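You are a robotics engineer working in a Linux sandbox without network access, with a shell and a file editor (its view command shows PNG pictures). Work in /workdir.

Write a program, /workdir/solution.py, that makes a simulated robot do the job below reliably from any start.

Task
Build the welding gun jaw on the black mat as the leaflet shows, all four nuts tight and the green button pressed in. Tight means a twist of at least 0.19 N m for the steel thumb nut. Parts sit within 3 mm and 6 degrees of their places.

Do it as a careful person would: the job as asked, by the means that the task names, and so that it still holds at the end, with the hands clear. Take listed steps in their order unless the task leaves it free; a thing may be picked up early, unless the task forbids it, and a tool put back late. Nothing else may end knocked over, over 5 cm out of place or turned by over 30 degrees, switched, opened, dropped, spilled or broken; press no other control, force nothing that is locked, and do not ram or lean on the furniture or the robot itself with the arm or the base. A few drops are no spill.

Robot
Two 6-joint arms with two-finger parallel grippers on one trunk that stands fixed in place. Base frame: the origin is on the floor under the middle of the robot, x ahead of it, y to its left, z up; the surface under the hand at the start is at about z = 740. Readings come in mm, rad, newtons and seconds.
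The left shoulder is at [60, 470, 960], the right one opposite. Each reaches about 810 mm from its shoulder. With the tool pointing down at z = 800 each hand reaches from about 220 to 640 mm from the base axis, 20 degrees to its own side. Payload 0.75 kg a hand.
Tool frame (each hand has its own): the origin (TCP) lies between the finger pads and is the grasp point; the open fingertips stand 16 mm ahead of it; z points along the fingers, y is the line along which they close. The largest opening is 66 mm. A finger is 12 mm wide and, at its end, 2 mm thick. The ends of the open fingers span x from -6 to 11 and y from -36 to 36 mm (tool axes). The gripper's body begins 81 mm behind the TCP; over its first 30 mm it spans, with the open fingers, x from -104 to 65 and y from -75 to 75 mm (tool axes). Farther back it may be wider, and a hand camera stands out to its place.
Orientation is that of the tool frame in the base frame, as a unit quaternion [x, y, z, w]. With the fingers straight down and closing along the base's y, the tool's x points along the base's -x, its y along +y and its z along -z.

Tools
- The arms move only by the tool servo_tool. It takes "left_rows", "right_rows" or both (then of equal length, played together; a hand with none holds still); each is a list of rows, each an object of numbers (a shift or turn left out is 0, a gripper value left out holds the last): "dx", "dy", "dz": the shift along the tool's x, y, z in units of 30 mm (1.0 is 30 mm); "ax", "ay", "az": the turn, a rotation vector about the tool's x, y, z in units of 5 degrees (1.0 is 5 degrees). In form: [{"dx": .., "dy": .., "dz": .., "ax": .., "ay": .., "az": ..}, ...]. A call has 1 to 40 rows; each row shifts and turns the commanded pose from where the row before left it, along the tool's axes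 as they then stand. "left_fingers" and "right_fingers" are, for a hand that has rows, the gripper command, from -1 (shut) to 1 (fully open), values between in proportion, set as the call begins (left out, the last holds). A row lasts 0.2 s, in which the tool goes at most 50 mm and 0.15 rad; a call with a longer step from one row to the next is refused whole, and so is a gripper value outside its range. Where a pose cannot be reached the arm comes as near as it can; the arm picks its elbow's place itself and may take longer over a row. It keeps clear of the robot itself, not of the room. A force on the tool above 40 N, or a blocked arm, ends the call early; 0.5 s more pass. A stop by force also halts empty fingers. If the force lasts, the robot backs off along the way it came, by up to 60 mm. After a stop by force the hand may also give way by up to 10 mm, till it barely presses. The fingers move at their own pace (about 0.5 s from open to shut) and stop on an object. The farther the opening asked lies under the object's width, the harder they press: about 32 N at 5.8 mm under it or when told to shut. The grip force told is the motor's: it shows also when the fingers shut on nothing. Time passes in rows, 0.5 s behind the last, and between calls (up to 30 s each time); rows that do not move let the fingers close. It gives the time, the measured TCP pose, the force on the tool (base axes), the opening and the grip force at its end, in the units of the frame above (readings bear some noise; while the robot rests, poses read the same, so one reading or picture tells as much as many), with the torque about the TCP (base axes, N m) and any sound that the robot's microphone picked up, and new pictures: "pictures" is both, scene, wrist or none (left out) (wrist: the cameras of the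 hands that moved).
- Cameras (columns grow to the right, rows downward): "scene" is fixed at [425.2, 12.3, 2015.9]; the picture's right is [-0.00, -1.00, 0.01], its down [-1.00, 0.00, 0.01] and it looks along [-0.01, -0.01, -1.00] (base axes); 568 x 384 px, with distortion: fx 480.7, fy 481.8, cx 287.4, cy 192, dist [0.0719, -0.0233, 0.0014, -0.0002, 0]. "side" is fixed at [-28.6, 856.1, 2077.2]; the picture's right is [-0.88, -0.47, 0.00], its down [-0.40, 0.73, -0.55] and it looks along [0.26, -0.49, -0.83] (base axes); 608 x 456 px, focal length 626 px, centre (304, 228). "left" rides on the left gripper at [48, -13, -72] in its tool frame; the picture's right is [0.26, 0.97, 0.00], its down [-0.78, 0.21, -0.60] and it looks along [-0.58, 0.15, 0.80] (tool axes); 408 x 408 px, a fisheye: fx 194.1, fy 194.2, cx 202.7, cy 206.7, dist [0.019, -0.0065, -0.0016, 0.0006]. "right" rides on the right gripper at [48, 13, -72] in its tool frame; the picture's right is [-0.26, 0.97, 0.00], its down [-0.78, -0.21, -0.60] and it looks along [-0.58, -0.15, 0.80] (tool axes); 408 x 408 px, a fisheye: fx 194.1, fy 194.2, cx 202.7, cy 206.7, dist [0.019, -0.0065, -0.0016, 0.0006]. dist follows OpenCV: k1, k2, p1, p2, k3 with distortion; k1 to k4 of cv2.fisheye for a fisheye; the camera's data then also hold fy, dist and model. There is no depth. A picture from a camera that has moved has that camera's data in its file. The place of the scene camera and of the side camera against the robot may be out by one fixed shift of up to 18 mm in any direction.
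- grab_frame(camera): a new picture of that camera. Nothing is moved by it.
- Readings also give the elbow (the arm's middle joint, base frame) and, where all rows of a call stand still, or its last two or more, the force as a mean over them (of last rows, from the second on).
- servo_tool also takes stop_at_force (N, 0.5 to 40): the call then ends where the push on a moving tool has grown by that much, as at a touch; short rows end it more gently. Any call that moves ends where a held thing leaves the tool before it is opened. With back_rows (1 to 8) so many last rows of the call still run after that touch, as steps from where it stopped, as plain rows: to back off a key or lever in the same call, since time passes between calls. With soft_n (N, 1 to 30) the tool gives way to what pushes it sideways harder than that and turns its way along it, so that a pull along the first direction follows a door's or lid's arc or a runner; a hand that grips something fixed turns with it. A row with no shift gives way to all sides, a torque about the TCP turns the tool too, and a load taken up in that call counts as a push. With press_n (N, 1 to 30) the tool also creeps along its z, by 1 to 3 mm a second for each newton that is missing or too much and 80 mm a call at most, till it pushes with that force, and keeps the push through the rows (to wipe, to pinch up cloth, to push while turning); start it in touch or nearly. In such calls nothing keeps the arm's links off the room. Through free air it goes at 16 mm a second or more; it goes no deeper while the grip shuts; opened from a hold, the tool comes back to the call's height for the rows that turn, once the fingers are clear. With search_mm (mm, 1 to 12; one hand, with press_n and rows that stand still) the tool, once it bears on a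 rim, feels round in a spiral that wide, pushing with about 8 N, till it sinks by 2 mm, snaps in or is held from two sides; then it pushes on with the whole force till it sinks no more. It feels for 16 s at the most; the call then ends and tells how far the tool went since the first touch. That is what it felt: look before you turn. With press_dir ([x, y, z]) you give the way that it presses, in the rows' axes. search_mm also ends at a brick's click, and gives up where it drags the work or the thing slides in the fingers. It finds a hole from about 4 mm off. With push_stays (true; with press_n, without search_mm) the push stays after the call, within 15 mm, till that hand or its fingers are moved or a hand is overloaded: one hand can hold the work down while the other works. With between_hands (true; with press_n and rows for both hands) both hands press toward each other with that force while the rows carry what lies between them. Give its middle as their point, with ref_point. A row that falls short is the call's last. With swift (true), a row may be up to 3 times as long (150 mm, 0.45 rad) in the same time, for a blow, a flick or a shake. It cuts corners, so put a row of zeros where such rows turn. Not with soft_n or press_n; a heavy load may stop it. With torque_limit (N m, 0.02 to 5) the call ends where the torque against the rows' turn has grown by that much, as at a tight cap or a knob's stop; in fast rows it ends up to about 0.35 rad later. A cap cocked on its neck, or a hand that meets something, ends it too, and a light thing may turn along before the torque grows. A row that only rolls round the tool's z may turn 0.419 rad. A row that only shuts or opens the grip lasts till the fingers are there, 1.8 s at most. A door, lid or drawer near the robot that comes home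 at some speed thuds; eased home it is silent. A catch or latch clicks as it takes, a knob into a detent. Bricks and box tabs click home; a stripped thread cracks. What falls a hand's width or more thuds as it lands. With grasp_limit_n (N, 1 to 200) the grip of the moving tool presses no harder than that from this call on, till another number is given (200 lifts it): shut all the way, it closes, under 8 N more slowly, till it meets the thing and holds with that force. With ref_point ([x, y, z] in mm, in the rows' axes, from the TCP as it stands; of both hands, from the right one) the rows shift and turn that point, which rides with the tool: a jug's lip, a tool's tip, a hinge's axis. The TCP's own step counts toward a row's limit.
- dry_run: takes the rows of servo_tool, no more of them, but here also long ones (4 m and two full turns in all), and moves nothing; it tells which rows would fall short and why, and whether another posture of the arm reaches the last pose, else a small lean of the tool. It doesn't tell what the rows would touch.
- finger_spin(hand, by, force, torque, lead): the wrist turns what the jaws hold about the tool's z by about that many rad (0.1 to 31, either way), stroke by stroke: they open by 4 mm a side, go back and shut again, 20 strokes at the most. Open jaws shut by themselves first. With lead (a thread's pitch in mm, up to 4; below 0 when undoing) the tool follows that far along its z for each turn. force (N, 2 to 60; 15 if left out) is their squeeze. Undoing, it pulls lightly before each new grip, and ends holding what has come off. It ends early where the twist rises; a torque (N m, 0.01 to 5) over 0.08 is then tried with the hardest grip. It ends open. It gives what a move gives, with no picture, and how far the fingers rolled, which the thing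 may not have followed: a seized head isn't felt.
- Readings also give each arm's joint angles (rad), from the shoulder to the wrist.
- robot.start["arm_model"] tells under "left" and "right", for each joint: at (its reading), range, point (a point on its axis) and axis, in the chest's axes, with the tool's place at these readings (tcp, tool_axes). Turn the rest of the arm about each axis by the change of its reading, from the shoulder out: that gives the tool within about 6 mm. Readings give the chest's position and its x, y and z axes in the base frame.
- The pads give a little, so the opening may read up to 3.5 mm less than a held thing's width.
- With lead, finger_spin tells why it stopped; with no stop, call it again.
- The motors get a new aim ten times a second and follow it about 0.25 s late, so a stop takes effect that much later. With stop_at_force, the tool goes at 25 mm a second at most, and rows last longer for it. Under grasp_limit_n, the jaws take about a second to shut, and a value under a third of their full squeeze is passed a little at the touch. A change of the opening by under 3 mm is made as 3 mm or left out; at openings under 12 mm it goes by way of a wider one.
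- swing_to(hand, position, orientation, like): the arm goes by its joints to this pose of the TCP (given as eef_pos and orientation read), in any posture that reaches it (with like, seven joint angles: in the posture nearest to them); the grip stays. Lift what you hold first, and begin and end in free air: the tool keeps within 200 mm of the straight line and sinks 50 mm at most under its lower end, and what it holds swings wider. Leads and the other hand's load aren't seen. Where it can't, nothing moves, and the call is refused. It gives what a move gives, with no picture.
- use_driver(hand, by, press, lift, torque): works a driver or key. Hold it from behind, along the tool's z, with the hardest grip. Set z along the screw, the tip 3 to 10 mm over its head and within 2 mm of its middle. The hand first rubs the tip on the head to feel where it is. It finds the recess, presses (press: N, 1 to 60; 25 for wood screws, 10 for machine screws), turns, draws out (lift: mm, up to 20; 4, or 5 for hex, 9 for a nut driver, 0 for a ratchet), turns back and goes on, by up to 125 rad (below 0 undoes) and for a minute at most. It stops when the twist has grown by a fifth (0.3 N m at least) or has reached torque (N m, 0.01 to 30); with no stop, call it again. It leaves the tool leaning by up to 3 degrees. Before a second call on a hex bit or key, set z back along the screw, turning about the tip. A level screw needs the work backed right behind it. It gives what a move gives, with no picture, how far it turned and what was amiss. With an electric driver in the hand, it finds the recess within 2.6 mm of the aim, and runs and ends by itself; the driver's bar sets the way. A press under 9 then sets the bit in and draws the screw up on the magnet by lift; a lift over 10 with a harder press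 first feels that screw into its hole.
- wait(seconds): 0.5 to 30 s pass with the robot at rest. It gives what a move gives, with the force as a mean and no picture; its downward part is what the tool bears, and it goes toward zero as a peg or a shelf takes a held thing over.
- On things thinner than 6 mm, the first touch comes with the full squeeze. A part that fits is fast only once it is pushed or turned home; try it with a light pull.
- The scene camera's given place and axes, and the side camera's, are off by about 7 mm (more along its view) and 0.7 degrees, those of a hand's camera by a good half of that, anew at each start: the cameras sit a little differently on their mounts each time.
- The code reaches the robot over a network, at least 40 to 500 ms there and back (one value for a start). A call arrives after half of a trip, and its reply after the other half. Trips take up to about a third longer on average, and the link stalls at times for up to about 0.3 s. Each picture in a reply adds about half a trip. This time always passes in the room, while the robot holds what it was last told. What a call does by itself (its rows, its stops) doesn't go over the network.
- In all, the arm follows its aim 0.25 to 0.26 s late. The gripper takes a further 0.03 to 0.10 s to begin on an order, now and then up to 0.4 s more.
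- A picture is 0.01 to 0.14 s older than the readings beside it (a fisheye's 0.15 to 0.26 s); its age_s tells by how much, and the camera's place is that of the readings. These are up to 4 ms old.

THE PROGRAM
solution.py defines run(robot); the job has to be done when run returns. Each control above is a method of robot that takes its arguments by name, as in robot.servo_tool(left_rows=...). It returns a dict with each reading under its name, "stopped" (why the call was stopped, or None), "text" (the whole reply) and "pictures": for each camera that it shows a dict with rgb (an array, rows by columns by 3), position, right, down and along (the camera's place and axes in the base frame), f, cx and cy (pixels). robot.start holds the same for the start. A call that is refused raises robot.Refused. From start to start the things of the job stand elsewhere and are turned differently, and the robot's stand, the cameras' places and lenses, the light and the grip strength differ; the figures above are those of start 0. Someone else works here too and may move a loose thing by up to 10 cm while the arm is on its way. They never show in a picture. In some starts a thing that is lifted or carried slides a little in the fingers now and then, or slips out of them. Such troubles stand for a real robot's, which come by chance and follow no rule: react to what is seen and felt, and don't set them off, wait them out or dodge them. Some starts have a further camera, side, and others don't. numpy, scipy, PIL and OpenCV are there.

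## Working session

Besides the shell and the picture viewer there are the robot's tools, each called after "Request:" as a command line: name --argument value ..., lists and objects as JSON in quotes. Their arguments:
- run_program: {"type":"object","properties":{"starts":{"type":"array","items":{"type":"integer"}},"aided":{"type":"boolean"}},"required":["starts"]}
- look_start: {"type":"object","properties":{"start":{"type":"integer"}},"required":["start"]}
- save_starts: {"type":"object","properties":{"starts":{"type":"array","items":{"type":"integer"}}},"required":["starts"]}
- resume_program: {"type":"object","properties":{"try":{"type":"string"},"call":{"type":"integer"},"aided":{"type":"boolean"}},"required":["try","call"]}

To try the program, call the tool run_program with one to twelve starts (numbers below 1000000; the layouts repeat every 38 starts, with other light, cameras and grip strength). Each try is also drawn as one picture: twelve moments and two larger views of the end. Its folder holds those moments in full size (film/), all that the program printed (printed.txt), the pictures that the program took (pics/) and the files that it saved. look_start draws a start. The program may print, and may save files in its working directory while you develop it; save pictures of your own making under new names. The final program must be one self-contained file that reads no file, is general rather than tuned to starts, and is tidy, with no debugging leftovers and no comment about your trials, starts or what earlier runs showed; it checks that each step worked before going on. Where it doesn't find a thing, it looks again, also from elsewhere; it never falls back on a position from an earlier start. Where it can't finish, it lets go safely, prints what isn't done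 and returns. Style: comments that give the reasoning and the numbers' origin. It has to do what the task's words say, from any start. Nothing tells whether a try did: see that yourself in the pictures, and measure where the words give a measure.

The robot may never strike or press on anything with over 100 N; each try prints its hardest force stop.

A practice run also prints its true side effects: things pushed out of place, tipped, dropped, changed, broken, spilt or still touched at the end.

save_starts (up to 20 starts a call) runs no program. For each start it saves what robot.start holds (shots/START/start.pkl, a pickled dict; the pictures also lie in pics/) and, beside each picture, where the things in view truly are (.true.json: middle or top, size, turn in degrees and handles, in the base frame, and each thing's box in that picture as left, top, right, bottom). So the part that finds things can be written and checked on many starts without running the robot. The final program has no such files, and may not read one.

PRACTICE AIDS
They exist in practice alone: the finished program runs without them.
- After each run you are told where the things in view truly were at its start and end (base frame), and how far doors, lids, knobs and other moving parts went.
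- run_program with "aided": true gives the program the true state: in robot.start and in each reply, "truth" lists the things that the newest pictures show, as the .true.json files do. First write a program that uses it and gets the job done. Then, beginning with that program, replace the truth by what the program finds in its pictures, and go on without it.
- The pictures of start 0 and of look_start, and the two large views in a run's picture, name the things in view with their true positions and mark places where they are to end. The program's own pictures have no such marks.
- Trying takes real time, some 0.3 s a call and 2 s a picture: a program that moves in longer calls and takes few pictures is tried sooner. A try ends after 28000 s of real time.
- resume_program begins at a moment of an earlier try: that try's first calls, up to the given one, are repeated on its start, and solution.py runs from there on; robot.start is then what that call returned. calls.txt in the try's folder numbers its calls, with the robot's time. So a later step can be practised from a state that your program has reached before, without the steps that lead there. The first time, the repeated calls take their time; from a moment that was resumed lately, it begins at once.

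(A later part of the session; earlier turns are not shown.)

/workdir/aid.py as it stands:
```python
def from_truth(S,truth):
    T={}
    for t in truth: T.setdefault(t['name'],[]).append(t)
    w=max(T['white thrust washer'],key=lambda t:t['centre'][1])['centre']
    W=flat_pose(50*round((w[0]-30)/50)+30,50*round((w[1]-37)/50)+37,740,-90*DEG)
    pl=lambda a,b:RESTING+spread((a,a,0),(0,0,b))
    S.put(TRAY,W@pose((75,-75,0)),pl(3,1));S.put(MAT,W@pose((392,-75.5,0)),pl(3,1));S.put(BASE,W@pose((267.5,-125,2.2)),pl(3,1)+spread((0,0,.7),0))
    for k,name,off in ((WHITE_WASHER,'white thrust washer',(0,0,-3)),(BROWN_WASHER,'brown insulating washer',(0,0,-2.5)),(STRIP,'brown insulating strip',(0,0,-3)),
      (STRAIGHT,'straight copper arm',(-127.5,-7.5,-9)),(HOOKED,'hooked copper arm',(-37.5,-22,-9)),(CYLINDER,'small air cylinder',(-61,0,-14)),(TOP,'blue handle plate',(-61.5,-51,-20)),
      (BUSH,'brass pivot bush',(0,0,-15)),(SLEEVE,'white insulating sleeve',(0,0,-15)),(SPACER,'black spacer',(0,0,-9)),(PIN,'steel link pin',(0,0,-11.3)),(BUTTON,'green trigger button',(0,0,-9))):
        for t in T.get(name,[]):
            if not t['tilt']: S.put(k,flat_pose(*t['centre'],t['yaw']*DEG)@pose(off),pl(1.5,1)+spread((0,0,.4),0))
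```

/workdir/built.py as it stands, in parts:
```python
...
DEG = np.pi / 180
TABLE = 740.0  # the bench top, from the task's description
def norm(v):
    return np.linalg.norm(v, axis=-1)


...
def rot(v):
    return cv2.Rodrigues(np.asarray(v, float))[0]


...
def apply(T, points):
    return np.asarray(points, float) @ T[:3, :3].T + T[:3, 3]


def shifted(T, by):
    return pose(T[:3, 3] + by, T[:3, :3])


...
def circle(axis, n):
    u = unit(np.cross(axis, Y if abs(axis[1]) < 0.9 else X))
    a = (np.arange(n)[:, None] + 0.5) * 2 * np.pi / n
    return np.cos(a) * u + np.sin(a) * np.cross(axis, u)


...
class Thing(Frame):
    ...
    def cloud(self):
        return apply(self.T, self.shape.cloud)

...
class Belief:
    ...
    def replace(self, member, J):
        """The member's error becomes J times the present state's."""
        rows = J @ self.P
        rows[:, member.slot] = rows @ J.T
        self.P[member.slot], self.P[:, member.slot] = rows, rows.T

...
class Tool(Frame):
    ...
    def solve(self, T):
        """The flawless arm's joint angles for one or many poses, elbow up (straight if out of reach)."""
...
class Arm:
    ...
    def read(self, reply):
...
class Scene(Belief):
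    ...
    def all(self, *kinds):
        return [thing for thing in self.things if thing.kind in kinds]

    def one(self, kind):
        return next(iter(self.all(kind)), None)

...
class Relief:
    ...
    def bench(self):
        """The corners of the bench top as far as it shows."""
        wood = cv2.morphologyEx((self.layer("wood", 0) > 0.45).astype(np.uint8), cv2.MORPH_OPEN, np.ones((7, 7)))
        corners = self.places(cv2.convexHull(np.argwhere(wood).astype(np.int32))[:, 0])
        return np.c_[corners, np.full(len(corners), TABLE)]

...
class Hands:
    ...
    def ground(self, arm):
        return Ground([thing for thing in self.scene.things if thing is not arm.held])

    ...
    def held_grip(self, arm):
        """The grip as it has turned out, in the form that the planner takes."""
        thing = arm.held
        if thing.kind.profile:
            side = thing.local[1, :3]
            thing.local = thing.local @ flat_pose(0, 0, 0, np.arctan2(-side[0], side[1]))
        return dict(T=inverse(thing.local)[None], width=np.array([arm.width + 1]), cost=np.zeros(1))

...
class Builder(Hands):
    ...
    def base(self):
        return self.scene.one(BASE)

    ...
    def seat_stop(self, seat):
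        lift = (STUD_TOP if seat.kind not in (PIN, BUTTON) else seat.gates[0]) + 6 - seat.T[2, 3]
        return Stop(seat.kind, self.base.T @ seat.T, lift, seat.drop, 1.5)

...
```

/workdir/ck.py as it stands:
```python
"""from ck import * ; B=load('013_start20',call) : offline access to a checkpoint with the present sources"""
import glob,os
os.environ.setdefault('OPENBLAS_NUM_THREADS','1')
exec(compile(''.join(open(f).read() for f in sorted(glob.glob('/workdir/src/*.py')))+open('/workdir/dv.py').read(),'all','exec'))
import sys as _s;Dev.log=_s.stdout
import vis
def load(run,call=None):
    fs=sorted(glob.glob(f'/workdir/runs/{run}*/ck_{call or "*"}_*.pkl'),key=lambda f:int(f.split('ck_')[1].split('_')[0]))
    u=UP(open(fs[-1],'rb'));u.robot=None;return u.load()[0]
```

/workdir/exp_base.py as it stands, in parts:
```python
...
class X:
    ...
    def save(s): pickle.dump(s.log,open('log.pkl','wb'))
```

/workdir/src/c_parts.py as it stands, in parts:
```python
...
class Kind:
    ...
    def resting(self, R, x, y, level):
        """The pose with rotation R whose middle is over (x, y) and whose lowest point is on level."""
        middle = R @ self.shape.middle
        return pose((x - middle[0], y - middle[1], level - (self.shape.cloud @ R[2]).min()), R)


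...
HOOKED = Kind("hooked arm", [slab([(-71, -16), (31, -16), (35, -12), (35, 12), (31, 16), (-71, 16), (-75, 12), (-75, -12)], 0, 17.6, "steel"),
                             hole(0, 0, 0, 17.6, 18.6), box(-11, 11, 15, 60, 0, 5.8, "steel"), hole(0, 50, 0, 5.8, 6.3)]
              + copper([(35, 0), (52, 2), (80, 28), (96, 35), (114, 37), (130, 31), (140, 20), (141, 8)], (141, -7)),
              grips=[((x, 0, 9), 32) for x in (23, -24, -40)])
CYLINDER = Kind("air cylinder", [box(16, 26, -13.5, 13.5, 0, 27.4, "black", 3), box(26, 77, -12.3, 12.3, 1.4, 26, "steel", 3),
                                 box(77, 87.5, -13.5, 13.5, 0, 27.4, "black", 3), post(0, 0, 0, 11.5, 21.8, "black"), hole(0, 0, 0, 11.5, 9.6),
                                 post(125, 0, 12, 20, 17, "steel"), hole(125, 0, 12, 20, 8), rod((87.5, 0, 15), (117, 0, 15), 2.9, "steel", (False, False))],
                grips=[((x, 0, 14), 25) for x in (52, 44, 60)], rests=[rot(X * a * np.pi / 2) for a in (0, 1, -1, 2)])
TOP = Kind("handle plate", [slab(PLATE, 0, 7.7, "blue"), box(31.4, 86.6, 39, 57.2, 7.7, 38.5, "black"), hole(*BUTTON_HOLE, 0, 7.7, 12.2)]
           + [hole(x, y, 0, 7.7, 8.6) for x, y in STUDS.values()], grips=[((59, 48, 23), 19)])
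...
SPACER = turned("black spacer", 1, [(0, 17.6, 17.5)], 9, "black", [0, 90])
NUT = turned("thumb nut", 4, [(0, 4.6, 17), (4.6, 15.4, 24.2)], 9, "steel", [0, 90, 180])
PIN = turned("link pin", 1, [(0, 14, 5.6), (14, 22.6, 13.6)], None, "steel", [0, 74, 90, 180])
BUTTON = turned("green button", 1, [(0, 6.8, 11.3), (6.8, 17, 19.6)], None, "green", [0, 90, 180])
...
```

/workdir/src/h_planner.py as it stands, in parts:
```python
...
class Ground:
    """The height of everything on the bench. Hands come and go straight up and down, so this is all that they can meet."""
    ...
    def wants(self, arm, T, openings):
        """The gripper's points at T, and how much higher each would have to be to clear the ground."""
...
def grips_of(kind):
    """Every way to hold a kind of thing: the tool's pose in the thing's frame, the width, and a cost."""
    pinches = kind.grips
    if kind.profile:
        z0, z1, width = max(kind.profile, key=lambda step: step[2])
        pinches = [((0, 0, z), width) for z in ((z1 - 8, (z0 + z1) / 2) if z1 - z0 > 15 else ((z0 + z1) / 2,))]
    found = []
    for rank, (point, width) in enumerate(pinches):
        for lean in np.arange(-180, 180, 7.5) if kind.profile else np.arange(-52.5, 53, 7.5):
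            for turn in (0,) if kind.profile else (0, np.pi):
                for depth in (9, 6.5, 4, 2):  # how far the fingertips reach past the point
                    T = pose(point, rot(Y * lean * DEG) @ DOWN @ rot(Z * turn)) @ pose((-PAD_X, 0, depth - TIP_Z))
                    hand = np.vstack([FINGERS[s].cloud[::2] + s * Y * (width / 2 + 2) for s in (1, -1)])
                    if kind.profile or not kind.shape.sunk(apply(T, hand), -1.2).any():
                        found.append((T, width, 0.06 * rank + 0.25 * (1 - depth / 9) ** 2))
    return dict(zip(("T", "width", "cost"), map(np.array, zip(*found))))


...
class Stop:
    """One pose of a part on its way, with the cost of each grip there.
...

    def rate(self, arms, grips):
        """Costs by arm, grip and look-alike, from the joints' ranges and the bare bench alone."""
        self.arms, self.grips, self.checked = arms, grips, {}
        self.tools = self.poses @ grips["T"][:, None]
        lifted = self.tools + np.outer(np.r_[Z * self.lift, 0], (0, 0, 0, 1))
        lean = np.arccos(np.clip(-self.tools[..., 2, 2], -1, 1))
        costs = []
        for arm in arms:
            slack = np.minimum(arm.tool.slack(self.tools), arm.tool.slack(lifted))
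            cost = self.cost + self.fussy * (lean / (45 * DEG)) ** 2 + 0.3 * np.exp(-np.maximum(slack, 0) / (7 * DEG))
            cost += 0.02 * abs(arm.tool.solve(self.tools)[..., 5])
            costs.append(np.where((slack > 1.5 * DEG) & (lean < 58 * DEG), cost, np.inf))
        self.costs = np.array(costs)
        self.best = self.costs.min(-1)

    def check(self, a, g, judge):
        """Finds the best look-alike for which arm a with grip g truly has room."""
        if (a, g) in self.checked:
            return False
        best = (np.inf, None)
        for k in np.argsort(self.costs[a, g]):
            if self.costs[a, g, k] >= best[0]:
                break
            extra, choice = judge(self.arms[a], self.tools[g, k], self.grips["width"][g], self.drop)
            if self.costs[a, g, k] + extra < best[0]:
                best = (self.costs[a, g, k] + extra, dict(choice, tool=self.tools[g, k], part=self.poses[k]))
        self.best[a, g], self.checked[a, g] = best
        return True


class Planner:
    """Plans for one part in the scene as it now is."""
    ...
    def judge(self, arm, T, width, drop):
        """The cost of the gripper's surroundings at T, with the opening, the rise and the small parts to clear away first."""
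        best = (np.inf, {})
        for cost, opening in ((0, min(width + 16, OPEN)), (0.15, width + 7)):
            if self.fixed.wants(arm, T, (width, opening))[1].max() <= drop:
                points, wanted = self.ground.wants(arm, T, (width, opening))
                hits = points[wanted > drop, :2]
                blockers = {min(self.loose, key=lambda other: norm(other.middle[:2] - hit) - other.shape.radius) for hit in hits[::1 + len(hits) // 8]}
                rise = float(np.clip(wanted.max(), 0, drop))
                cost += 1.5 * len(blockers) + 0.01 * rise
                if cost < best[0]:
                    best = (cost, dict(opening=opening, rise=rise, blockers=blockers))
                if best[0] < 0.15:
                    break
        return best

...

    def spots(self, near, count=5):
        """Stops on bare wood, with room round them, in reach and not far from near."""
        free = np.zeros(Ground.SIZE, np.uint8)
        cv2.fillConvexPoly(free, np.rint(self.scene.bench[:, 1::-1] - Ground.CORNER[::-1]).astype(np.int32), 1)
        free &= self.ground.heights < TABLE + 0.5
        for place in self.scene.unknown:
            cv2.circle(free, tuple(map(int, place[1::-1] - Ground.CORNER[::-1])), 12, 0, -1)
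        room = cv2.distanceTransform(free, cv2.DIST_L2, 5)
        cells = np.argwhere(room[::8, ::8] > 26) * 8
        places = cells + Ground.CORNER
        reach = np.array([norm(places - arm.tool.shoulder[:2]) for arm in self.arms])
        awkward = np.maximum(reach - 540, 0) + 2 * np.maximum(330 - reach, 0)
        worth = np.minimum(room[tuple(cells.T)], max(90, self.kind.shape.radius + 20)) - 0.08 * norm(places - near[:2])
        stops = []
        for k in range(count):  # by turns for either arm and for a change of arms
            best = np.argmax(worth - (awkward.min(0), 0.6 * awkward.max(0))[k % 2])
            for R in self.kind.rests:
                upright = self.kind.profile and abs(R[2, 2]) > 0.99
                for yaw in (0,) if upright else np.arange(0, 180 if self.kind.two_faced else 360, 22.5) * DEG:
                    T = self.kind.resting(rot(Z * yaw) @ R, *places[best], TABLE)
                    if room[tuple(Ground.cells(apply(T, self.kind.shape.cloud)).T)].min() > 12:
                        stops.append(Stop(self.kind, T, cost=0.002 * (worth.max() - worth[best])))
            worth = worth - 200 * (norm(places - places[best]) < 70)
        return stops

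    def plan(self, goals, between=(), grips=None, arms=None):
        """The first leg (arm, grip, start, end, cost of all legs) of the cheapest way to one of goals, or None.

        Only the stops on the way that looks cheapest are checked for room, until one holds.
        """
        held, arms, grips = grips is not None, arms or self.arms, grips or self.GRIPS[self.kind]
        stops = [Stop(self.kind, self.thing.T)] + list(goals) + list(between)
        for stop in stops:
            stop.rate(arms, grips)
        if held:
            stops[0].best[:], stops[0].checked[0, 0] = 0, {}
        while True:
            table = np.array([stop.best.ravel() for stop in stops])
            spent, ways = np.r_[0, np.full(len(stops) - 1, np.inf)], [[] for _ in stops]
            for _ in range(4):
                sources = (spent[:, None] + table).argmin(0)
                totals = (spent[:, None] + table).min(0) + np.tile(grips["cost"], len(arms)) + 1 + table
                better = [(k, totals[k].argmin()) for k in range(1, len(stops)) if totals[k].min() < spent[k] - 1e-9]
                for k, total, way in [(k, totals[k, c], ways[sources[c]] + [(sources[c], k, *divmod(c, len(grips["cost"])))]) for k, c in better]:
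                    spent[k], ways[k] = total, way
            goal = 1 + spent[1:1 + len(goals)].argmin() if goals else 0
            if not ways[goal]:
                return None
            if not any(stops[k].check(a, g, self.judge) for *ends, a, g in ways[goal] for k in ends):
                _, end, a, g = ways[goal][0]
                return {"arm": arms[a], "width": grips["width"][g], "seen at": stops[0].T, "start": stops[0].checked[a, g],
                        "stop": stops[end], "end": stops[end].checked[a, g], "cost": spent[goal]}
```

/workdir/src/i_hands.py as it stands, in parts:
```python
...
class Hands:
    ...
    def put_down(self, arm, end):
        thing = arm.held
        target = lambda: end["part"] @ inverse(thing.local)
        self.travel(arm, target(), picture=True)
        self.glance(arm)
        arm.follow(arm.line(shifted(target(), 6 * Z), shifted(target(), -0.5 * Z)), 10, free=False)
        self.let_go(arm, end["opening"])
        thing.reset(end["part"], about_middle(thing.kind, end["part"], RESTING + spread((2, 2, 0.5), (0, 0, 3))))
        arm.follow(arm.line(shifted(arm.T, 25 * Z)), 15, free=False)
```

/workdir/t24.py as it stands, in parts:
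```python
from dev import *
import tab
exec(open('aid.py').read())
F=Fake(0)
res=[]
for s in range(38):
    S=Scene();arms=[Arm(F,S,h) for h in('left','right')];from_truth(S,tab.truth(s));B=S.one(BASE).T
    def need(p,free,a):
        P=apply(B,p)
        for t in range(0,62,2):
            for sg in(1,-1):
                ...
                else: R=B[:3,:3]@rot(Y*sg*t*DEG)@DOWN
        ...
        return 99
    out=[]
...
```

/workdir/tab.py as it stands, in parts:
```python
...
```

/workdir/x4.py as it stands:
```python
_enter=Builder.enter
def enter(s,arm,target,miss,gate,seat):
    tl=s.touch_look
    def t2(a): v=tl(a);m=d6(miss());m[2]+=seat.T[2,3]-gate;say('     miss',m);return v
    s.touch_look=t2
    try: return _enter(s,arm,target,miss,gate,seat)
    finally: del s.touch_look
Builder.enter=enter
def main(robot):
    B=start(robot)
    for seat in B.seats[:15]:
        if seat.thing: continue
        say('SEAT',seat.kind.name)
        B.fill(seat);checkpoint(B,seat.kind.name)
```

Request:
run_program --starts '[1,2]' --aided true

```text
start 1: the program ran to its end; ended at 428 s after 140 calls; force stops 0; side effects: none; picture: runs/016_start1/film.png
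truly, at the start (base frame, mm): brown insulating strip middle [294.0, -340.0, 755.0], turned -86.0 degrees; white insulating sleeve middle [248.0, 92.0, 755.0], turned -121.0 degrees; white thrust washer middle [530.0, 337.0, 769.0], turned -90.0 degrees; brown insulating washer middle [530.0, 187.0, 768.0], turned -90.0 degrees; brown insulating strip middle [352.0, -336.0, 755.0], turned -86.0 degrees; white insulating sleeve middle [362.0, 170.0, 773.0], turned 4.0 degrees; white thrust washer middle [530.0, 262.0, 769.0], turned -90.0 degrees; brown insulating washer middle [475.0, 187.0, 768.0], turned -90.0 degrees; straight copper arm middle [293.0, -88.0, 749.0], turned -85.0 degrees; brass pivot bush middle [602.0, 365.0, 755.0], turned 129.0 degrees; hooked copper arm middle [280.0, 257.0, 749.0], turned -90.0 degrees; small air cylinder middle [416.0, -351.0, 754.0], turned -103.0 degrees; steel link pin middle [584.0, -32.0, 751.0], turned 41.0 degrees; black spacer middle [222.0, 237.0, 749.0], turned 93.0 degrees; blue handle plate middle [604.0, -393.0, 760.0], turned -52.0 degrees; green trigger button middle [614.0, 205.0, 749.0], turned 109.0 degrees
truly, at the end (base frame, mm): brown insulating strip middle [294.0, -340.0, 755.0], turned -86.0 degrees; white insulating sleeve middle [404.0, -25.0, 766.0], turned -113.0 degrees; white thrust washer middle [530.0, 337.0, 769.0], turned -90.0 degrees; brown insulating washer middle [530.0, 187.0, 768.0], turned -90.0 degrees; brown insulating strip middle [406.0, 24.0, 754.0], turned 90.0 degrees; white insulating sleeve middle [405.0, 70.0, 766.0], turned 22.0 degrees; white thrust washer middle [454.0, -49.0, 754.0], turned -166.0 degrees; brown insulating washer middle [475.0, 187.0, 768.0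], turned -90.0 degrees; straight copper arm middle [411.0, -58.0, 766.0], turned -91.0 degrees; brass pivot bush middle [454.0, -49.0, 766.0], turned 111.0 degrees; hooked copper arm middle [280.0, 257.0, 749.0], turned -90.0 degrees; small air cylinder middle [416.0, -351.0, 754.0], turned -103.0 degrees; steel link pin middle [584.0, -32.0, 751.0], turned 41.0 degrees; black spacer middle [222.0, 237.0, 749.0], turned 93.0 degrees; blue handle plate middle [604.0, -393.0, 760.0], turned -52.0 degrees; green trigger button middle [614.0, 205.0, 749.0], turned 109.0 degrees
^^^^^^^^^^^^^^^^^^^^^^^^^^^^^^
  File "solution.py", line 2164, in carry
    raise Trouble(f"there is no way to move the {thing.kind.name}")
<run_path>.Trouble: there is no way to move the hooked arm

start 2: the program ran to its end; ended at 315 s after 99 calls; force stops 0; side effects: gun strip1 is still touched; picture: runs/016_start2/film.png
truly, at the start (base frame, mm): brown insulating strip middle [264.0, -267.0, 755.0], turned -116.0 degrees; white insulating sleeve middle [610.0, 284.0, 755.0], turned 117.0 degrees; white thrust washer middle [530.0, 337.0, 769.0], turned -90.0 degrees; brown insulating washer middle [530.0, 187.0, 768.0], turned -90.0 degrees; brown insulating strip middle [317.0, -293.0, 755.0], turned -116.0 degrees; white insulating sleeve middle [488.0, 135.0, 746.0], turned 0.0 degrees; white thrust washer middle [530.0, 262.0, 769.0], turned -90.0 degrees; brown insulating washer middle [475.0, 187.0, 768.0], turned -90.0 degrees; straight copper arm middle [285.0, 26.0, 749.0], turned -85.0 degrees; brass pivot bush middle [415.0, 131.0, 755.0], turned -30.0 degrees; hooked copper arm middle [229.0, 360.0, 749.0], turned -96.0 degrees; small air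 cylinder middle [414.0, -380.0, 754.0], turned -101.0 degrees; steel link pin middle [611.0, 215.0, 751.0], turned 47.0 degrees; black spacer middle [582.0, 328.0, 749.0], turned 58.0 degrees; blue handle plate middle [535.0, -373.0, 760.0], turned -95.0 degrees; green trigger button middle [563.0, 82.0, 749.0], turned 14.0 degrees
truly, at the end (base frame, mm): brown insulating strip middle [264.0, -267.0, 755.0], turned -116.0 degrees; white insulating sleeve middle [405.0, 70.0, 766.0], turned 87.0 degrees; white thrust washer middle [530.0, 337.0, 769.0], turned -90.0 degrees; brown insulating washer middle [530.0, 187.0, 768.0], turned -90.0 degrees; brown insulating strip middle [316.0, -292.0, 789.0], turned -116.0 degrees; white insulating sleeve middle [405.0, -25.0, 766.0], turned -112.0 degrees; white thrust washer middle [455.0, -51.0, 754.0], turned -166.0 degrees; brown insulating washer middle [475.0, 187.0, 768.0], turned -90.0 degrees; straight copper arm middle [285.0, 26.0, 749.0], turned -85.0 degrees; brass pivot bush middle [455.0, -51.0, 766.0], turned 31.0 degrees; hooked copper arm middle [229.0, 360.0, 749.0], turned -96.0 degrees; small air cylinder middle [414.0, -380.0, 754.0], turned -101.0 degrees; steel link pin middle [611.0, 215.0, 751.0], turned 47.0 degrees; black spacer middle [582.0, 328.0, 749.0], turned 58.0 degrees; blue handle plate middle [535.0, -373.0, 760.0], turned -95.0 degrees; green trigger button middle [563.0, 82.0, 749.0], turned 14.0 degrees
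^^^^^^^^^^^^^^^^^^^^^^^^^^^^^^^^
  File "solution.py", line 2177, in carry
    self.put_down(arm, onward["end"])
                       ~~~~~~^^^^^^^
TypeError: 'NoneType' object is not subscriptable
```

```bash
cd /workdir; grep -v '^\[[0-9]* [0-9]*s\]    o' runs/016_start1/log.txt | cut -c1-200 | tail -50; echo; tail -32 runs/016_start2/log.txt | cut -c1-200; python3 t24.py
```

```text
[68 230s]   plan left cost 1.69 tilt 22 q6 -81 open 64 rise 0.0  -> GOAL [454. -45. 751.] tilt 23 q6 -11 open 64 rise 5.7  cpu0.1
[72 238s]   hold w46.8 mid [ 5.5  -0.   10.79]
[73 240s]   plan left cost 1.57  -> GOAL [454. -46. 751.] tilt 22 q6 -11 open 64 rise 6.7  cpu0.0
[76 250s]      miss [-1.61  0.52  0.41  0.24 -0.06 -0.1 ]
[77 252s]      miss [ 0.09 -0.11 -6.95  0.22  0.02  0.05]
[80 257s]   RESULT [ 0.1  -0.1  -0.64] tilt 0.6 base [402.99  74.77] -89.8
[80 257s] CHECKPOINT white washer
[80 257s] SEAT brown strip
[84 273s]   plan right cost 1.36 tilt 7 q6 -56 open 46 rise 0.0  -> GOAL [403.  27. 751.] tilt 7 q6 142 open 46 rise 4.9  cpu0.1
[88 282s]   hold w28.9 mid [ 4.4  -0.   12.45]
[89 284s]   plan right cost 1.28  -> GOAL [403.  27. 751.] tilt 7 q6 142 open 46 rise 3.5  cpu0.0
[93 301s]      miss [-1.31 -1.62  2.91 -0.26  0.25  0.07]
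[94 304s]      miss [-1.74 -0.98 -0.13 -0.03  0.28 -0.02]
[95 308s]      miss [-0.93 -0.4  -5.55 -0.35 -0.05  0.31]
[98 314s]   RESULT [-0.62  1.18 -0.3 ] tilt 0.9 base [403.46  74.44] -90.1
[98 314s] CHECKPOINT brown strip
[98 314s] SEAT straight arm
[100 323s]   plan right cost 1.20 tilt 0 q6 -34 open 46 rise 0.0  -> GOAL [404.  74. 757.] tilt 0 q6 -37 open 46 rise 0.0  cpu0.0
[103 329s]   hold w29.8 mid [38.81 -4.31 12.01]
[104 331s]   plan right cost 1.12  -> GOAL [404.  74. 757.] tilt 1 q6 -37 open 47 rise 0.0  cpu0.0
[107 339s]      miss [ 0.84  0.44  0.53 -0.01 -0.57 -0.07]
[108 341s]      miss [ 0.57 -1.44 -5.66 -0.33 -0.05  0.31]
[111 346s]   RESULT [ 0.31 -0.14  2.83] tilt 1.2 base [403.14  74.4 ] -89.8
[111 346s] CHECKPOINT straight arm
[111 346s] SEAT hooked arm
[117 369s]   confirm True [256. 329. 767.] [('nut', 58, 0.88, 1), ('nut', 45, 0.6, 179)] cpu0.3
[117 369s]   plan left cost 1.06 tilt 9 q6 -4 open 40 rise 0.0  -> GOAL [396. 466. 740.] tilt 8 q6 -1 open 40 rise 0.0  cpu0.2
[120 376s]   hold w23.5 mid [ 2.71  0.01 13.13]
[121 378s]   plan left cost 1.02  -> GOAL [396. 466. 740.] tilt 8 q6 -1 open 40 rise 0.0  cpu0.0
[129 401s]   confirm True [283. 167. 765.] [('nut', 80, 0.91, 0), ('nut', 69, 0.66, 26), ('nut', 56, 0.51, 147), ('nut', 44, 0.42, 58), ('nut', 36, 0.42, 116)] cpu0.6
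[129 401s]   plan left cost 1.03 tilt 0 q6 7 open 40 rise 0.0  -> GOAL [492. 498. 740.] tilt 0 q6 4 open 40 rise 0.0  cpu0.2
[133 409s]   hold w23.5 mid [ 4.06 -0.   11.41]
[134 411s]   plan left cost 1.02  -> GOAL [492. 498. 740.] tilt 1 q6 4 open 40 rise 0.0  cpu0.0
[140 428s]   plan NONE cpu0.1
[140 428s]   plan NONE cpu0.1
[140 428s] Traceback (most recent call last):
  File "solution.py", line 2325, in run
    try: main(robot)
         ~~~~^^^^^^^
  File "solution.py", line 2343, in main
    B.fill(seat);checkpoint(B,seat.kind.name)
    ~~~~~~^^^^^^
  File "solution.py", line 2189, in fill
    self.carry(nearest or self.search(seat.kind), seat)
    ~~~~~~~~~~^^^^^^^^^^^^^^^^^^^^^^^^^^^^^^^^^^^^^^^^^
  File "solution.py", line 2164, in carry
    raise Trouble(f"there is no way to move the {thing.kind.name}")
<run_path>.Trouble: there is no way to move the hooked arm

[140 428s] CHECKPOINT fail

[87 283s]      miss [-0.34  0.22  2.97 -0.12 -0.02 -0.06]
[88 285s]    o41 l 0.86 s2.1 n5 F[ 1.47 -1.4   1.88] w46.6 z790 cpu0.0
[88 285s]      miss [-0.43  0.24 -5.06  0.13 -0.1   0.16]
[91 290s]    o42 l 0.86 s1.5 n6 F[ 2.27 -3.1  -2.25] w63.6 z799 cpu0.0
[91 290s]   RESULT [ 0.31  0.1  -0.29] tilt 0.3 base [405.43  69.86] -90.2
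[91 290s] CHECKPOINT white washer
[91 290s] SEAT brown strip
[94 302s]    o43 r 0.94 s0.9 n6 F[0.83 0.02 2.51] w65.9 z857 cpu0.1
[95 306s]    o44 r 0.96 s0.8 n5 F[-0.25 -0.28  1.5 ] w65.9 z854 cpu0.0
[95 306s]   plan right cost 1.33 tilt 8 q6 -23 open 46 rise 0.0  -> GOAL [405.  22. 751.] tilt 7 q6 142 open 46 rise 4.9  cpu0.0
[96 309s]    o45 r 0.90 s1.0 n4 F[-3.2  -1.89  1.58] w45.9 z795 cpu0.0
[97 311s]    o46 r 0.92 s1.0 n5 F[0.41 0.03 2.16] w45.9 z765 cpu0.0
[98 313s]   hold w28.9 mid [ 2.77 -0.   10.27]
[99 315s]    o47 r 0.90 s0.9 n4 F[-0.37 -0.54 -3.49] w28.9 z798 cpu0.0
[99 315s]   plan NONE cpu0.0
[99 315s]   plan NONE cpu0.0
[99 315s] Traceback (most recent call last):
  File "solution.py", line 2325, in run
    try: main(robot)
         ~~~~^^^^^^^
  File "solution.py", line 2343, in main
    B.fill(seat);checkpoint(B,seat.kind.name)
    ~~~~~~^^^^^^
  File "solution.py", line 2189, in fill
    self.carry(nearest or self.search(seat.kind), seat)
    ~~~~~~~~~~^^^^^^^^^^^^^^^^^^^^^^^^^^^^^^^^^^^^^^^^^
  File "solution.py", line 2177, in carry
    self.put_down(arm, onward["end"])
                       ~~~~~~^^^^^^^
TypeError: 'NoneType' object is not subscriptable

[99 315s] CHECKPOINT fail
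20 355, 120 A  0/18 B  0/ 0 P  0/ 0 C  0/34 pin  6/ 6 but  0/20 strip  0/ 8 hook  0/ 0 cyl  0/28 top  0/14
30 405,  20 A  0/ 2 B 16/ 0 P 28/ 0 C 10/20 pin 38/ 0 but 20/ 8 strip  4/ 0 hook 36/ 0 cyl 30/14 top 20/ 0
36 405,  20 A  0/ 2 B 16/ 0 P 28/ 0 C 10/20 pin 38/ 0 but 20/ 8 strip  4/ 0 hook 36/ 0 cyl 30/14 top 20/ 0
 1 405,  70 A  0/14 B  4/ 0 P 18/ 0 C  2/32 pin 26/ 6 but 10/18 strip  0/ 4 hook 22/ 0 cyl 16/28 top  6/12
 2 405,  70 A  0/14 B  4/ 0 P 18/ 0 C  2/32 pin 26/ 6 but 10/18 strip  0/ 4 hook 22/ 0 cyl 16/28 top  6/12
10 405,  70 A  0/14 B  4/ 0 P 18/ 0 C  2/32 pin 26/ 6 but 10/18 strip  0/ 4 hook 22/ 0 cyl 16/28 top  6/12
 8 405, 120 A  0/26 B  0/ 4 P  6/ 6 C  0/44 pin 16/14 but  2/30 strip  0/16 hook  8/ 8 cyl  2/44 top  0/24
18 405, 120 A  0/26 B  0/ 4 P  6/ 6 C  0/44 pin 16/14 but  2/30 strip  0/16 hook  8/ 8 cyl  2/44 top  0/24
28 405, 120 A  0/26 B  0/ 4 P  6/ 6 C  0/44 pin 16/14 but  2/30 strip  0/16 hook  8/ 8 cyl  2/44 top  0/24
 3 405, 170 A  0/40 B  0/14 P  0/18 C  0/99 pin  6/26 but  0/42 strip  0/32 hook  0/22 cyl  0/99 top  0/40
22 405, 170 A  0/40 B  0/14 P  0/18 C  0/99 pin  6/26 but  0/42 strip  0/32 hook  0/22 cyl  0/99 top  0/40
25 405, 170 A  0/40 B  0/14 P  0/18 C  0/99 pin  6/26 but  0/42 strip  0/32 hook  0/22 cyl  0/99 top  0/40
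26 405, 170 A  0/40 B  0/14 P  0/18 C  0/99 pin  6/26 but  0/42 strip  0/32 hook  0/22 cyl  0/99 top  0/40
35 405, 170 A  0/40 B  0/14 P  0/18 C  0/99 pin  6/26 but  0/42 strip  0/32 hook  0/22 cyl  0/99 top  0/40
16 405, 220 A  0/58 B  0/26 P  0/28 C  0/99 pin  0/38 but  0/60 strip  0/48 hook  0/36 cyl  0/99 top  0/60
37 405, 220 A  0/58 B  0/26 P  0/28 C  0/99 pin  0/38 but  0/60 strip  0/48 hook  0/36 cyl  0/99 top  0/60
23 455,  70 A  0/22 B 12/ 2 P 26/ 6 C 12/42 pin 36/16 but 20/28 strip  2/14 hook 36/ 8 cyl 34/50 top 20/24
24 455,  70 A  0/22 B 12/ 2 P 26/ 6 C 12/42 pin 36/16 but 20/28 strip  2/14 hook 36/ 8 cyl 34/50 top 20/24
33 455,  70 A  0/22 B 12/ 2 P 26/ 6 C 12/42 pin 36/16 but 20/28 strip  2/14 hook 36/ 8 cyl 34/50 top 20/24
 5 455, 120 A  0/34 B  2/12 P 16/16 C  4/58 pin 26/24 but 12/40 strip  0/28 hook 22/22 cyl 20/99 top  6/40
21 455, 120 A  0/34 B  2/12 P 16/16 C  4/58 pin 26/24 but 12/40 strip  0/28 hook 22/22 cyl 20/99 top  6/40
32 455, 120 A  0/34 B  2/12 P 16/16 C  4/58 pin 26/24 but 12/40 strip  0/28 hook 22/22 cyl 20/99 top  6/40
 6 455, 170 A  0/48 B  0/22 P  6/26 C  0/99 pin 16/36 but  4/54 strip  0/44 hook  8/36 cyl  6/99 top  0/60
14 455, 170 A  0/48 B  0/22 P  6/26 C  0/99 pin 16/36 but  4/54 strip  0/44 hook  8/36 cyl  6/99 top  0/60
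15 455, 170 A  0/48 B  0/22 P  6/26 C  0/99 pin 16/36 but  4/54 strip  0/44 hook  8/36 cyl  6/99 top  0/60
17 455, 170 A  0/48 B  0/22 P  6/26 C  0/99 pin 16/36 but  4/54 strip  0/44 hook  8/36 cyl  6/99 top  0/60
27 455, 170 A  0/48 B  0/22 P  6/26 C  0/99 pin 16/36 but  4/54 strip  0/44 hook  8/36 cyl  6/99 top  0/60
13 455, 220 A  0/99 B  0/34 P  0/38 C  0/99 pin  8/50 but  0/99 strip  0/99 hook  0/56 cyl  0/99 top  0/99
29 505,  20 A 12/20 B 32/ 2 P 50/ 8 C 32/42 pin 99/18 but 42/30 strip 30/14 hook 99/12 cyl 99/99 top 56/28
31 505,  20 A 12/20 B 32/ 2 P 50/ 8 C 32/42 pin 99/18 but 42/30 strip 30/14 hook 99/12 cyl 99/99 top 56/28
 0 505,  70 A  2/30 B 20/10 P 36/16 C 22/56 pin 50/26 but 32/40 strip 16/28 hook 99/26 cyl 99/99 top 38/44
 4 505,  70 A  2/30 B 20/10 P 36/16 C 22/56 pin 50/26 but 32/40 strip 16/28 hook 99/26 cyl 99/99 top 38/44
 9 505,  70 A  2/30 B 20/10 P 36/16 C 22/56 pin 50/26 but 32/40 strip 16/28 hook 99/26 cyl 99/99 top 38/44
34 505,  70 A  2/30 B 20/10 P 36/16 C 22/56 pin 50/26 but 32/40 strip 16/28 hook 99/26 cyl 99/99 top 38/44
 7 505, 170 A  0/99 B  2/32 P 16/36 C  8/99 pin 26/50 but 14/99 strip  0/99 hook 26/99 cyl 32/99 top 10/99
11 505, 170 A  0/99 B  2/32 P 16/36 C  8/99 pin 26/50 but 14/99 strip  0/99 hook 26/99 cyl 32/99 top 10/99
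12 505, 220 A  0/99 B  0/44 P  8/50 C  2/99 pin 18/99 but  8/99 strip  0/99 hook 12/99 cyl 18/99 top  0/99
19 505, 220 A  0/99 B  0/44 P  8/50 C  2/99 pin 18/99 but  8/99 strip  0/99 hook 12/99 cyl 18/99 top  0/99
```

```bash
cd /workdir; cat > t25.py <<'E'
from ck import *
B=load('016_start1');t=B.scene.one(HOOKED);print(t.T)
P=Planner(B.scene,B.arms,t);G=P.GRIPS[HOOKED];s=Stop(HOOKED,t.T);s.rate(B.arms,G)
print(len(G['T']),np.isfinite(s.costs).sum((1,2)))
g=B.seat_stop(B.seats[6]);g.rate(B.arms,G);print(np.isfinite(g.costs).sum((1,2)),np.isfinite(g.best+s.best).sum(1))
for st in(s,g):
  for a in(0,1):
    best=[]
    for i,k in np.argwhere(np.isfinite(st.costs[a])):
        p,w=P.fixed.wants(B.arms[a],st.tools[i,k],(32,39));best.append((w.max(),np.arccos(-st.tools[i,k,2,2])/DEG,*p[w.argmax()]))
    print(np.array(sorted(best)[:3]))
print(P.plan([g]) is None)
B=load('016_start2');arm=B.arms[1];t=arm.held;print(t.T,t.local)
P=Planner(B.scene,B.arms,t);G=B.held_grip(arm);g=B.seat_stop(B.seats[4]);g.rate([arm],G);print(g.costs,arm.tool.solve(g.tools)/DEG)
for k in range(2):
    p,w=P.fixed.wants(arm,g.tools[0,k],(30,37));print(w.max(),p[w.argmax()])
sp=P.spots(t.middle);print(len(sp))
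for st in sp[:4]:
    st.rate([arm],G);p,w=P.fixed.wants(arm,st.tools[0,0],(30,37));print(st.costs,w.max(),p[w.argmax()])
E
python3 t25.py; ls runs/016_start1/pics | tail -4; python3 - <<'E'
import json,glob
f=sorted(glob.glob('/workdir/runs/016_start1/pics/*.true.json'))
print(len(f))
for x in f[-12:]:
    for t in json.load(open(x))['things']:
        if 'straight' in t['name']: print(x[-25:],t)
E
```

```text
[[  0.     1.     0.   254.62]
 [ -1.     0.    -0.01 299.22]
 [ -0.01  -0.     1.   739.83]
 [  0.     0.     0.     1.  ]]
349 [303   0]
[118 178] [81  0]
[[ -6.09   0.5  184.42 318.51 846.09]
 [ -6.04   0.5  184.45 311.71 846.04]
 [ -5.97   0.5  184.49 302.51 845.97]]
[]
[[-11.    15.07 432.81  -1.6  762.51]
 [-10.35  22.57 419.37  14.31 786.47]
 [ -9.23  22.57 419.36  16.8  785.43]]
[[ -9.32  44.93 436.51 -70.86 760.91]
 [ -9.25  37.43 469.44 -64.57 766.44]
 [ -9.25  37.43 469.44 -64.57 766.44]]
[0 0s]   plan NONE cpu0.0
True
[[   0.44   -0.9     0.01  315.42]
 [   0.9     0.44    0.01 -292.7 ]
 [  -0.01    0.      1.    785.54]
 [   0.      0.      0.      1.  ]] [[-0.99 -0.    0.13  2.67]
 [-0.    1.    0.01  0.05]
 [-0.13  0.01 -0.99 13.33]
 [ 0.    0.    0.    1.  ]]
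[[[0.24  inf]]] [[[ 53.32  60.87  47.01   4.61  66.13 141.83]
  [ 56.43  78.6   11.23  -3.8   96.63 -33.66]]]
5.856832604236047 [389.31  18.89 745.85]
5.876413438036252 [424.78  25.9  745.76]
25
[[[0.04 0.32]]] 5.873344910734431 [ 391.57 -561.48  734.93]
[[[0.04 0.17]]] 5.873344910734431 [ 398.75 -558.63  734.93]
[[[0.05 0.12]]] 5.873344910734431 [ 404.29 -553.25  734.93]
[[[0.07 0.09]]] 5.873344910734431 [ 407.36 -546.16  734.93]
173_left.json
173_left.png
174_left.json
174_left.png
0
```

```bash
cd /workdir; cat > t25.py <<'E'
from ck import *
B=load('016_start1');t=B.scene.one(HOOKED)
P=Planner(B.scene,B.arms,t);G=P.GRIPS[HOOKED];s=Stop(HOOKED,t.T);s.rate(B.arms,G)
g=B.seat_stop(B.seats[6]);g.rate(B.arms,G)
sp=P.spots((t.middle+B.base.middle)/2);print(len(sp),[x.T[:2,3].round() for x in sp])
for st in (s,g):
    for a in (0,1):
        for i in range(len(G['T'])): st.check(a,i,P.judge)
    print(np.isfinite(st.best).sum(1))
for i in np.flatnonzero(np.isfinite(s.best[0])|np.isfinite(g.best[0])):
    T=G['T'][i]
    if abs(T[2,3]-20.3)<2: print(i,T[:3,3].round(),(np.arctan2(T[0,2],-T[2,2])/DEG).round(),T[1,1].round(),s.best[:,i],g.best[:,i])
h=P.ground.heights;vis.save('a',cv2.applyColorMap(np.clip((h-735)*3,0,255).astype(np.uint8),cv2.COLORMAP_JET)[::-1,::-1,::-1][::2,::2].copy())
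E
python3 t25.py
```

```text
26 [array([ 431., -556.]), array([ 443., -568.]), array([ 458., -575.]), array([ 490., -571.]), array([ 502., -559.]), array([ 509., -544.]), array([ 510., -528.]), array([ 505., -512.]), array([ 478., -493.]), array([ 462., -492.]), array([ 446., -497.]), array([ 434., -509.]), array([ 427., -524.]), array([ 426., -540.]), array([ 351., -556.]), array([ 363., -568.]), array([ 378., -575.]), array([ 422., -559.]), array([ 429., -544.]), array([ 430., -528.]), array([ 425., -512.]), array([ 413., -500.]), array([ 398., -493.]), array([ 354., -509.]), array([ 347., -524.]), array([ 346., -540.])]
[38  0]
[43 85]
52 [26.  0. 20.] 0.0 1.0 [0.08  inf] [ inf 0.11]
56 [20. -0. 20.] 0.0 -1.0 [0.12  inf] [ inf 0.09]
123 [-31.   0.  21.] 45.0 1.0 [inf inf] [1.74  inf]
130 [-28.   0.  20.] 38.0 1.0 [inf inf] [1.28  inf]
131 [-30.   0.  22.] 38.0 1.0 [inf inf] [1.27  inf]
136 [-36.  -0.  19.] 38.0 -1.0 [inf inf] [1.28  inf]
143 [-34.  -0.  19.] 30.0 -1.0 [inf inf] [0.92  inf]
144 [-35.  -0.  21.] 30.0 -1.0 [inf inf] [0.92  inf]
151 [-32.  -0.  20.] 23.0 -1.0 [inf inf] [0.67  inf]
152 [-33.  -0.  22.] 23.0 -1.0 [inf inf] [0.51  inf]
167 [-29.  -0.  22.] 7.0 -1.0 [0.26  inf] [inf inf]
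170 [-21.   0.  20.] 0.0 1.0 [0.12  inf] [inf inf]
174 [-27.  -0.  20.] 0.0 -1.0 [0.16  inf] [inf inf]
239 [-47.   0.  21.] 45.0 1.0 [inf inf] [1.73  inf]
246 [-44.   0.  20.] 38.0 1.0 [inf inf] [1.26  inf]
247 [-46.   0.  22.] 38.0 1.0 [inf inf] [1.26  inf]
253 [-41.   0.  18.] 30.0 1.0 [inf inf] [0.89  inf]
254 [-43.   0.  20.] 30.0 1.0 [inf inf] [0.89  inf]
259 [-50.  -0.  19.] 30.0 -1.0 [inf inf] [0.9 inf]
260 [-51.  -0.  21.] 30.0 -1.0 [inf inf] [0.9 inf]
261 [-40.   0.  18.] 23.0 1.0 [inf inf] [0.62  inf]
262 [-41.   0.  21.] 23.0 1.0 [inf inf] [0.62  inf]
267 [-48.  -0.  20.] 23.0 -1.0 [inf inf] [0.63  inf]
268 [-49.  -0.  22.] 23.0 -1.0 [inf inf] [0.48  inf]
270 [-40.   0.  21.] 15.0 1.0 [inf inf] [0.48  inf]
274 [-46.  -0.  19.] 15.0 -1.0 [inf inf] [0.48  inf]
275 [-47.  -0.  21.] 15.0 -1.0 [inf inf] [0.32  inf]
283 [-45.  -0.  22.] 7.0 -1.0 [0.27  inf] [inf inf]
286 [-37.   0.  20.] 0.0 1.0 [0.14  inf] [inf inf]
290 [-43.  -0.  20.] 0.0 -1.0 [0.18  inf] [inf inf]
```

View /workdir/v/a.png

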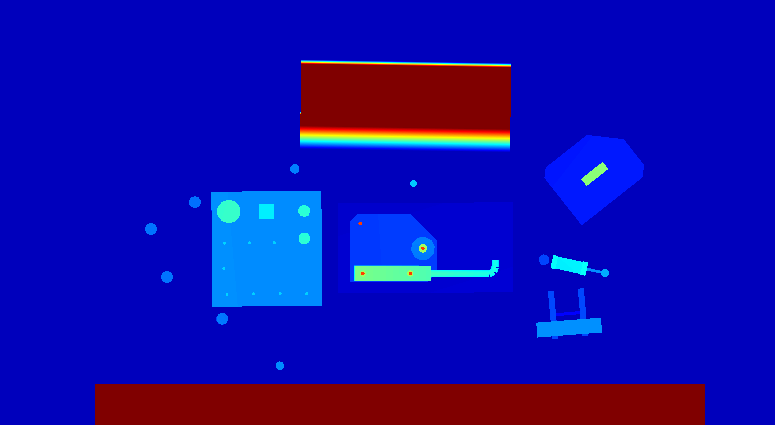

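```bash
cd /workdir; python3 - <<'E'
p='src/h_planner.py';s=open(p).read()
a=s.index('    def spots(self');b=s.index('    def plan(self')
s=s[:a]+'''    def spots(self, near):
        """Stops on bare wood not far from near: for each way to lie, the best for each arm and for a change of arms."""
        kind, free = self.kind, np.zeros(Ground.SIZE, np.uint8)
        cv2.fillConvexPoly(free, np.rint(self.scene.bench[:, 1::-1] - Ground.CORNER[::-1]).astype(np.int32), 1)
        free &= self.ground.heights < TABLE + 0.5
        for place in self.scene.unknown:
            cv2.circle(free, tuple(map(int, place[1::-1] - Ground.CORNER[::-1])), 12, 0, -1)
        room = cv2.distanceTransform(free, cv2.DIST_L2, 5)
        cells = np.argwhere(room[::10, ::10] > 26) * 10
        places = cells + Ground.CORNER
        reach = np.array([norm(places - arm.tool.shoulder[:2]) for arm in self.arms])
        awkward = np.maximum(reach - 540, 0) + 2 * np.maximum(340 - reach, 0) + np.maximum(290 - places[:, 0], 0)
        roomy = np.minimum(room[tuple(cells.T)], 75) - 0.08 * norm(places - near[:2])
        stops = []
        for R in kind.rests[:1] if kind is CYLINDER else kind.rests:
            upright = kind.profile and abs(R[2, 2]) > 0.99
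            for yaw in (0,) if upright else np.arange(0, 180 if kind.two_faced else 360, 22.5) * DEG:
                T = kind.resting(rot(Z * yaw) @ R, 0, 0, TABLE)
                T = shifted(T, -apply(T, kind.grips[0][0] if kind.grips else kind.shape.middle) * (1, 1, 0))
                outline = apply(T, kind.shape.cloud[::1 + len(kind.shape.cloud) // 120])[:, :2]
                clear = room[tuple(Ground.cells((places[:, None] + outline).reshape(-1, 2)).T)].reshape(len(places), -1).min(1)
                worth = np.where(clear > 12, roomy + np.minimum(clear, 30), -np.inf)
                for best in {np.argmax(worth - cost) for cost in (*awkward, awkward.max(0))}:
                    if clear[best] > 12:
                        stops.append(Stop(kind, shifted(T, np.r_[places[best], 0]), drop=4, cost=0.002 * (105 - worth[best])))
        return stops

'''+s[b:]
s=s.replace('''                cost += 1.5 * len(blockers) + 0.01 * rise''','''                cost += 1.5 * len(blockers) + 0.025 * rise''')
s=s.replace('''        for stop in stops:
            stop.rate(arms, grips)
        if held:''','''        for stop in stops:
            stop.rate(arms, grips, 4 * held)  # a grip never turns out quite as planned, and has to be lived with
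        if held:''')
s=s.replace('''    def rate(self, arms, grips):
        """Costs by arm, grip and look-alike, from the joints' ranges and the bare bench alone."""
        self.arms, self.grips, self.checked = arms, grips, {}''','''    def rate(self, arms, grips, grace=0):
        """Costs by arm, grip and look-alike, from the joints' ranges alone; grace (mm, and a quarter in degrees) eases the limits."""
        self.arms, self.grips, self.grace, self.checked = arms, grips, grace, {}''')
s=s.replace('''np.where((slack > 1.5 * DEG) & (lean < 58 * DEG), cost, np.inf)''','''np.where((slack > (1.5 - grace) * DEG) & (lean < (56 + 2 * grace) * DEG), cost, np.inf)''')
s=s.replace("grace (mm, and a quarter in degrees)","grace (mm and degrees)")
s=s.replace('''self.grips["width"][g], self.drop)''','''self.grips["width"][g], self.drop + self.grace)''')
s=s.replace("found.append((T, width, 0.06 * rank + 0.25 * (1 - depth / 9) ** 2))","found.append((T, width, 0.06 * rank + 0.25 * (1 - depth / 9) ** 2))")
open(p,'w').write(s)
p='src/c_parts.py';s=open(p).read()
s=s.replace("for x in (23, -24, -40)]","for x in (23,)]")
open(p,'w').write(s)
p='src/i_hands.py';s=open(p).read()
s=s.replace('''shifted(target(), 6 * Z), shifted(target(), -0.5 * Z)), 10''','''shifted(target(), (6 + end["rise"]) * Z), shifted(target(), (end["rise"] - 0.5) * Z)), 10''')
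open(p,'w').write(s)
E
cat > t25.py <<'E'
from ck import *
B=load('016_start1');t=B.scene.one(HOOKED)
P=Planner(B.scene,B.arms,t)
g=B.seat_stop(B.seats[6])
sp=P.spots((t.middle+B.base.middle)/2);print(len(sp))
P.plan([g],sp)
for k in (NUT,SPACER,PIN,BUTTON,CYLINDER,TOP):
    t=[x for x in B.scene.all(k) if not x.built][0];P=Planner(B.scene,B.arms,t);t0=time.time();sp=P.spots(t.middle);print(k.name,len(sp),time.time()-t0);P.plan([B.seat_stop([s for s in B.seats if s.kind is k][0])],sp)
E
python3 t25.py; python3 mk.py dv.py x4.py; grep CHECK runs/016_start*/log.txt
```

```text
47
[0 0s]   plan left cost 2.64 tilt 1 q6 44 open 48 rise 0.0  -> spot [330. -13. 740.] tilt 0 q6 -149 open 48 rise 0.0  cpu0.1
thumb nut 54 0.13544368743896484
[0 0s]   plan left cost 1.07 tilt 2 q6 -11 open 40 rise 0.0  -> GOAL [403.  74. 794.] tilt 0 q6 -4 open 40 rise 0.0  cpu0.2
black spacer 27 0.04294943809509277
[0 0s]   plan left cost 1.22 tilt 7 q6 139 open 34 rise 0.0  -> GOAL [503.  79. 763.] tilt 8 q6 4 open 34 rise 0.0  cpu0.3
link pin 102 0.2083606719970703
[0 0s]   plan right cost 2.13 tilt 30 q6 -7 open 30 rise 0.0  -> GOAL [503. -46. 757.] tilt 30 q6 53 open 30 rise 0.0  cpu0.3
green button 54 0.10971760749816895
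[0 0s]   plan left cost 1.36 tilt 15 q6 6 open 36 rise 0.0  -> GOAL [498.  24. 782.] tilt 15 q6 -1 open 36 rise 0.0  cpu0.2
air cylinder 48 0.12969160079956055
[0 0s]   plan right cost 2.54 tilt 37 q6 -137 open 41 rise 0.0  -> GOAL [503.  79. 751.] tilt 37 q6 -69 open 41 rise 0.0  cpu0.1
handle plate 48 0.1531071662902832
[0 0s]   plan right cost 1.49 tilt 15 q6 -127 open 35 rise 0.0  -> GOAL [403.  74. 781.] tilt 15 q6 -45 open 35 rise 0.0  cpu0.1
runs/016_start1/log.txt:[28 88s] CHECKPOINT survey
runs/016_start1/log.txt:[41 155s] CHECKPOINT brass bush
runs/016_start1/log.txt:[53 187s] CHECKPOINT white sleeve
runs/016_start1/log.txt:[66 222s] CHECKPOINT white sleeve
runs/016_start1/log.txt:[80 257s] CHECKPOINT white washer
runs/016_start1/log.txt:[98 314s] CHECKPOINT brown strip
runs/016_start1/log.txt:[111 346s] CHECKPOINT straight arm
runs/016_start1/log.txt:[140 428s] CHECKPOINT fail
runs/016_start2/log.txt:[28 88s] CHECKPOINT survey
runs/016_start2/log.txt:[41 154s] CHECKPOINT brass bush
runs/016_start2/log.txt:[65 215s] CHECKPOINT white sleeve
runs/016_start2/log.txt:[78 253s] CHECKPOINT white sleeve
runs/016_start2/log.txt:[91 290s] CHECKPOINT white washer
runs/016_start2/log.txt:[99 315s] CHECKPOINT fail
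```

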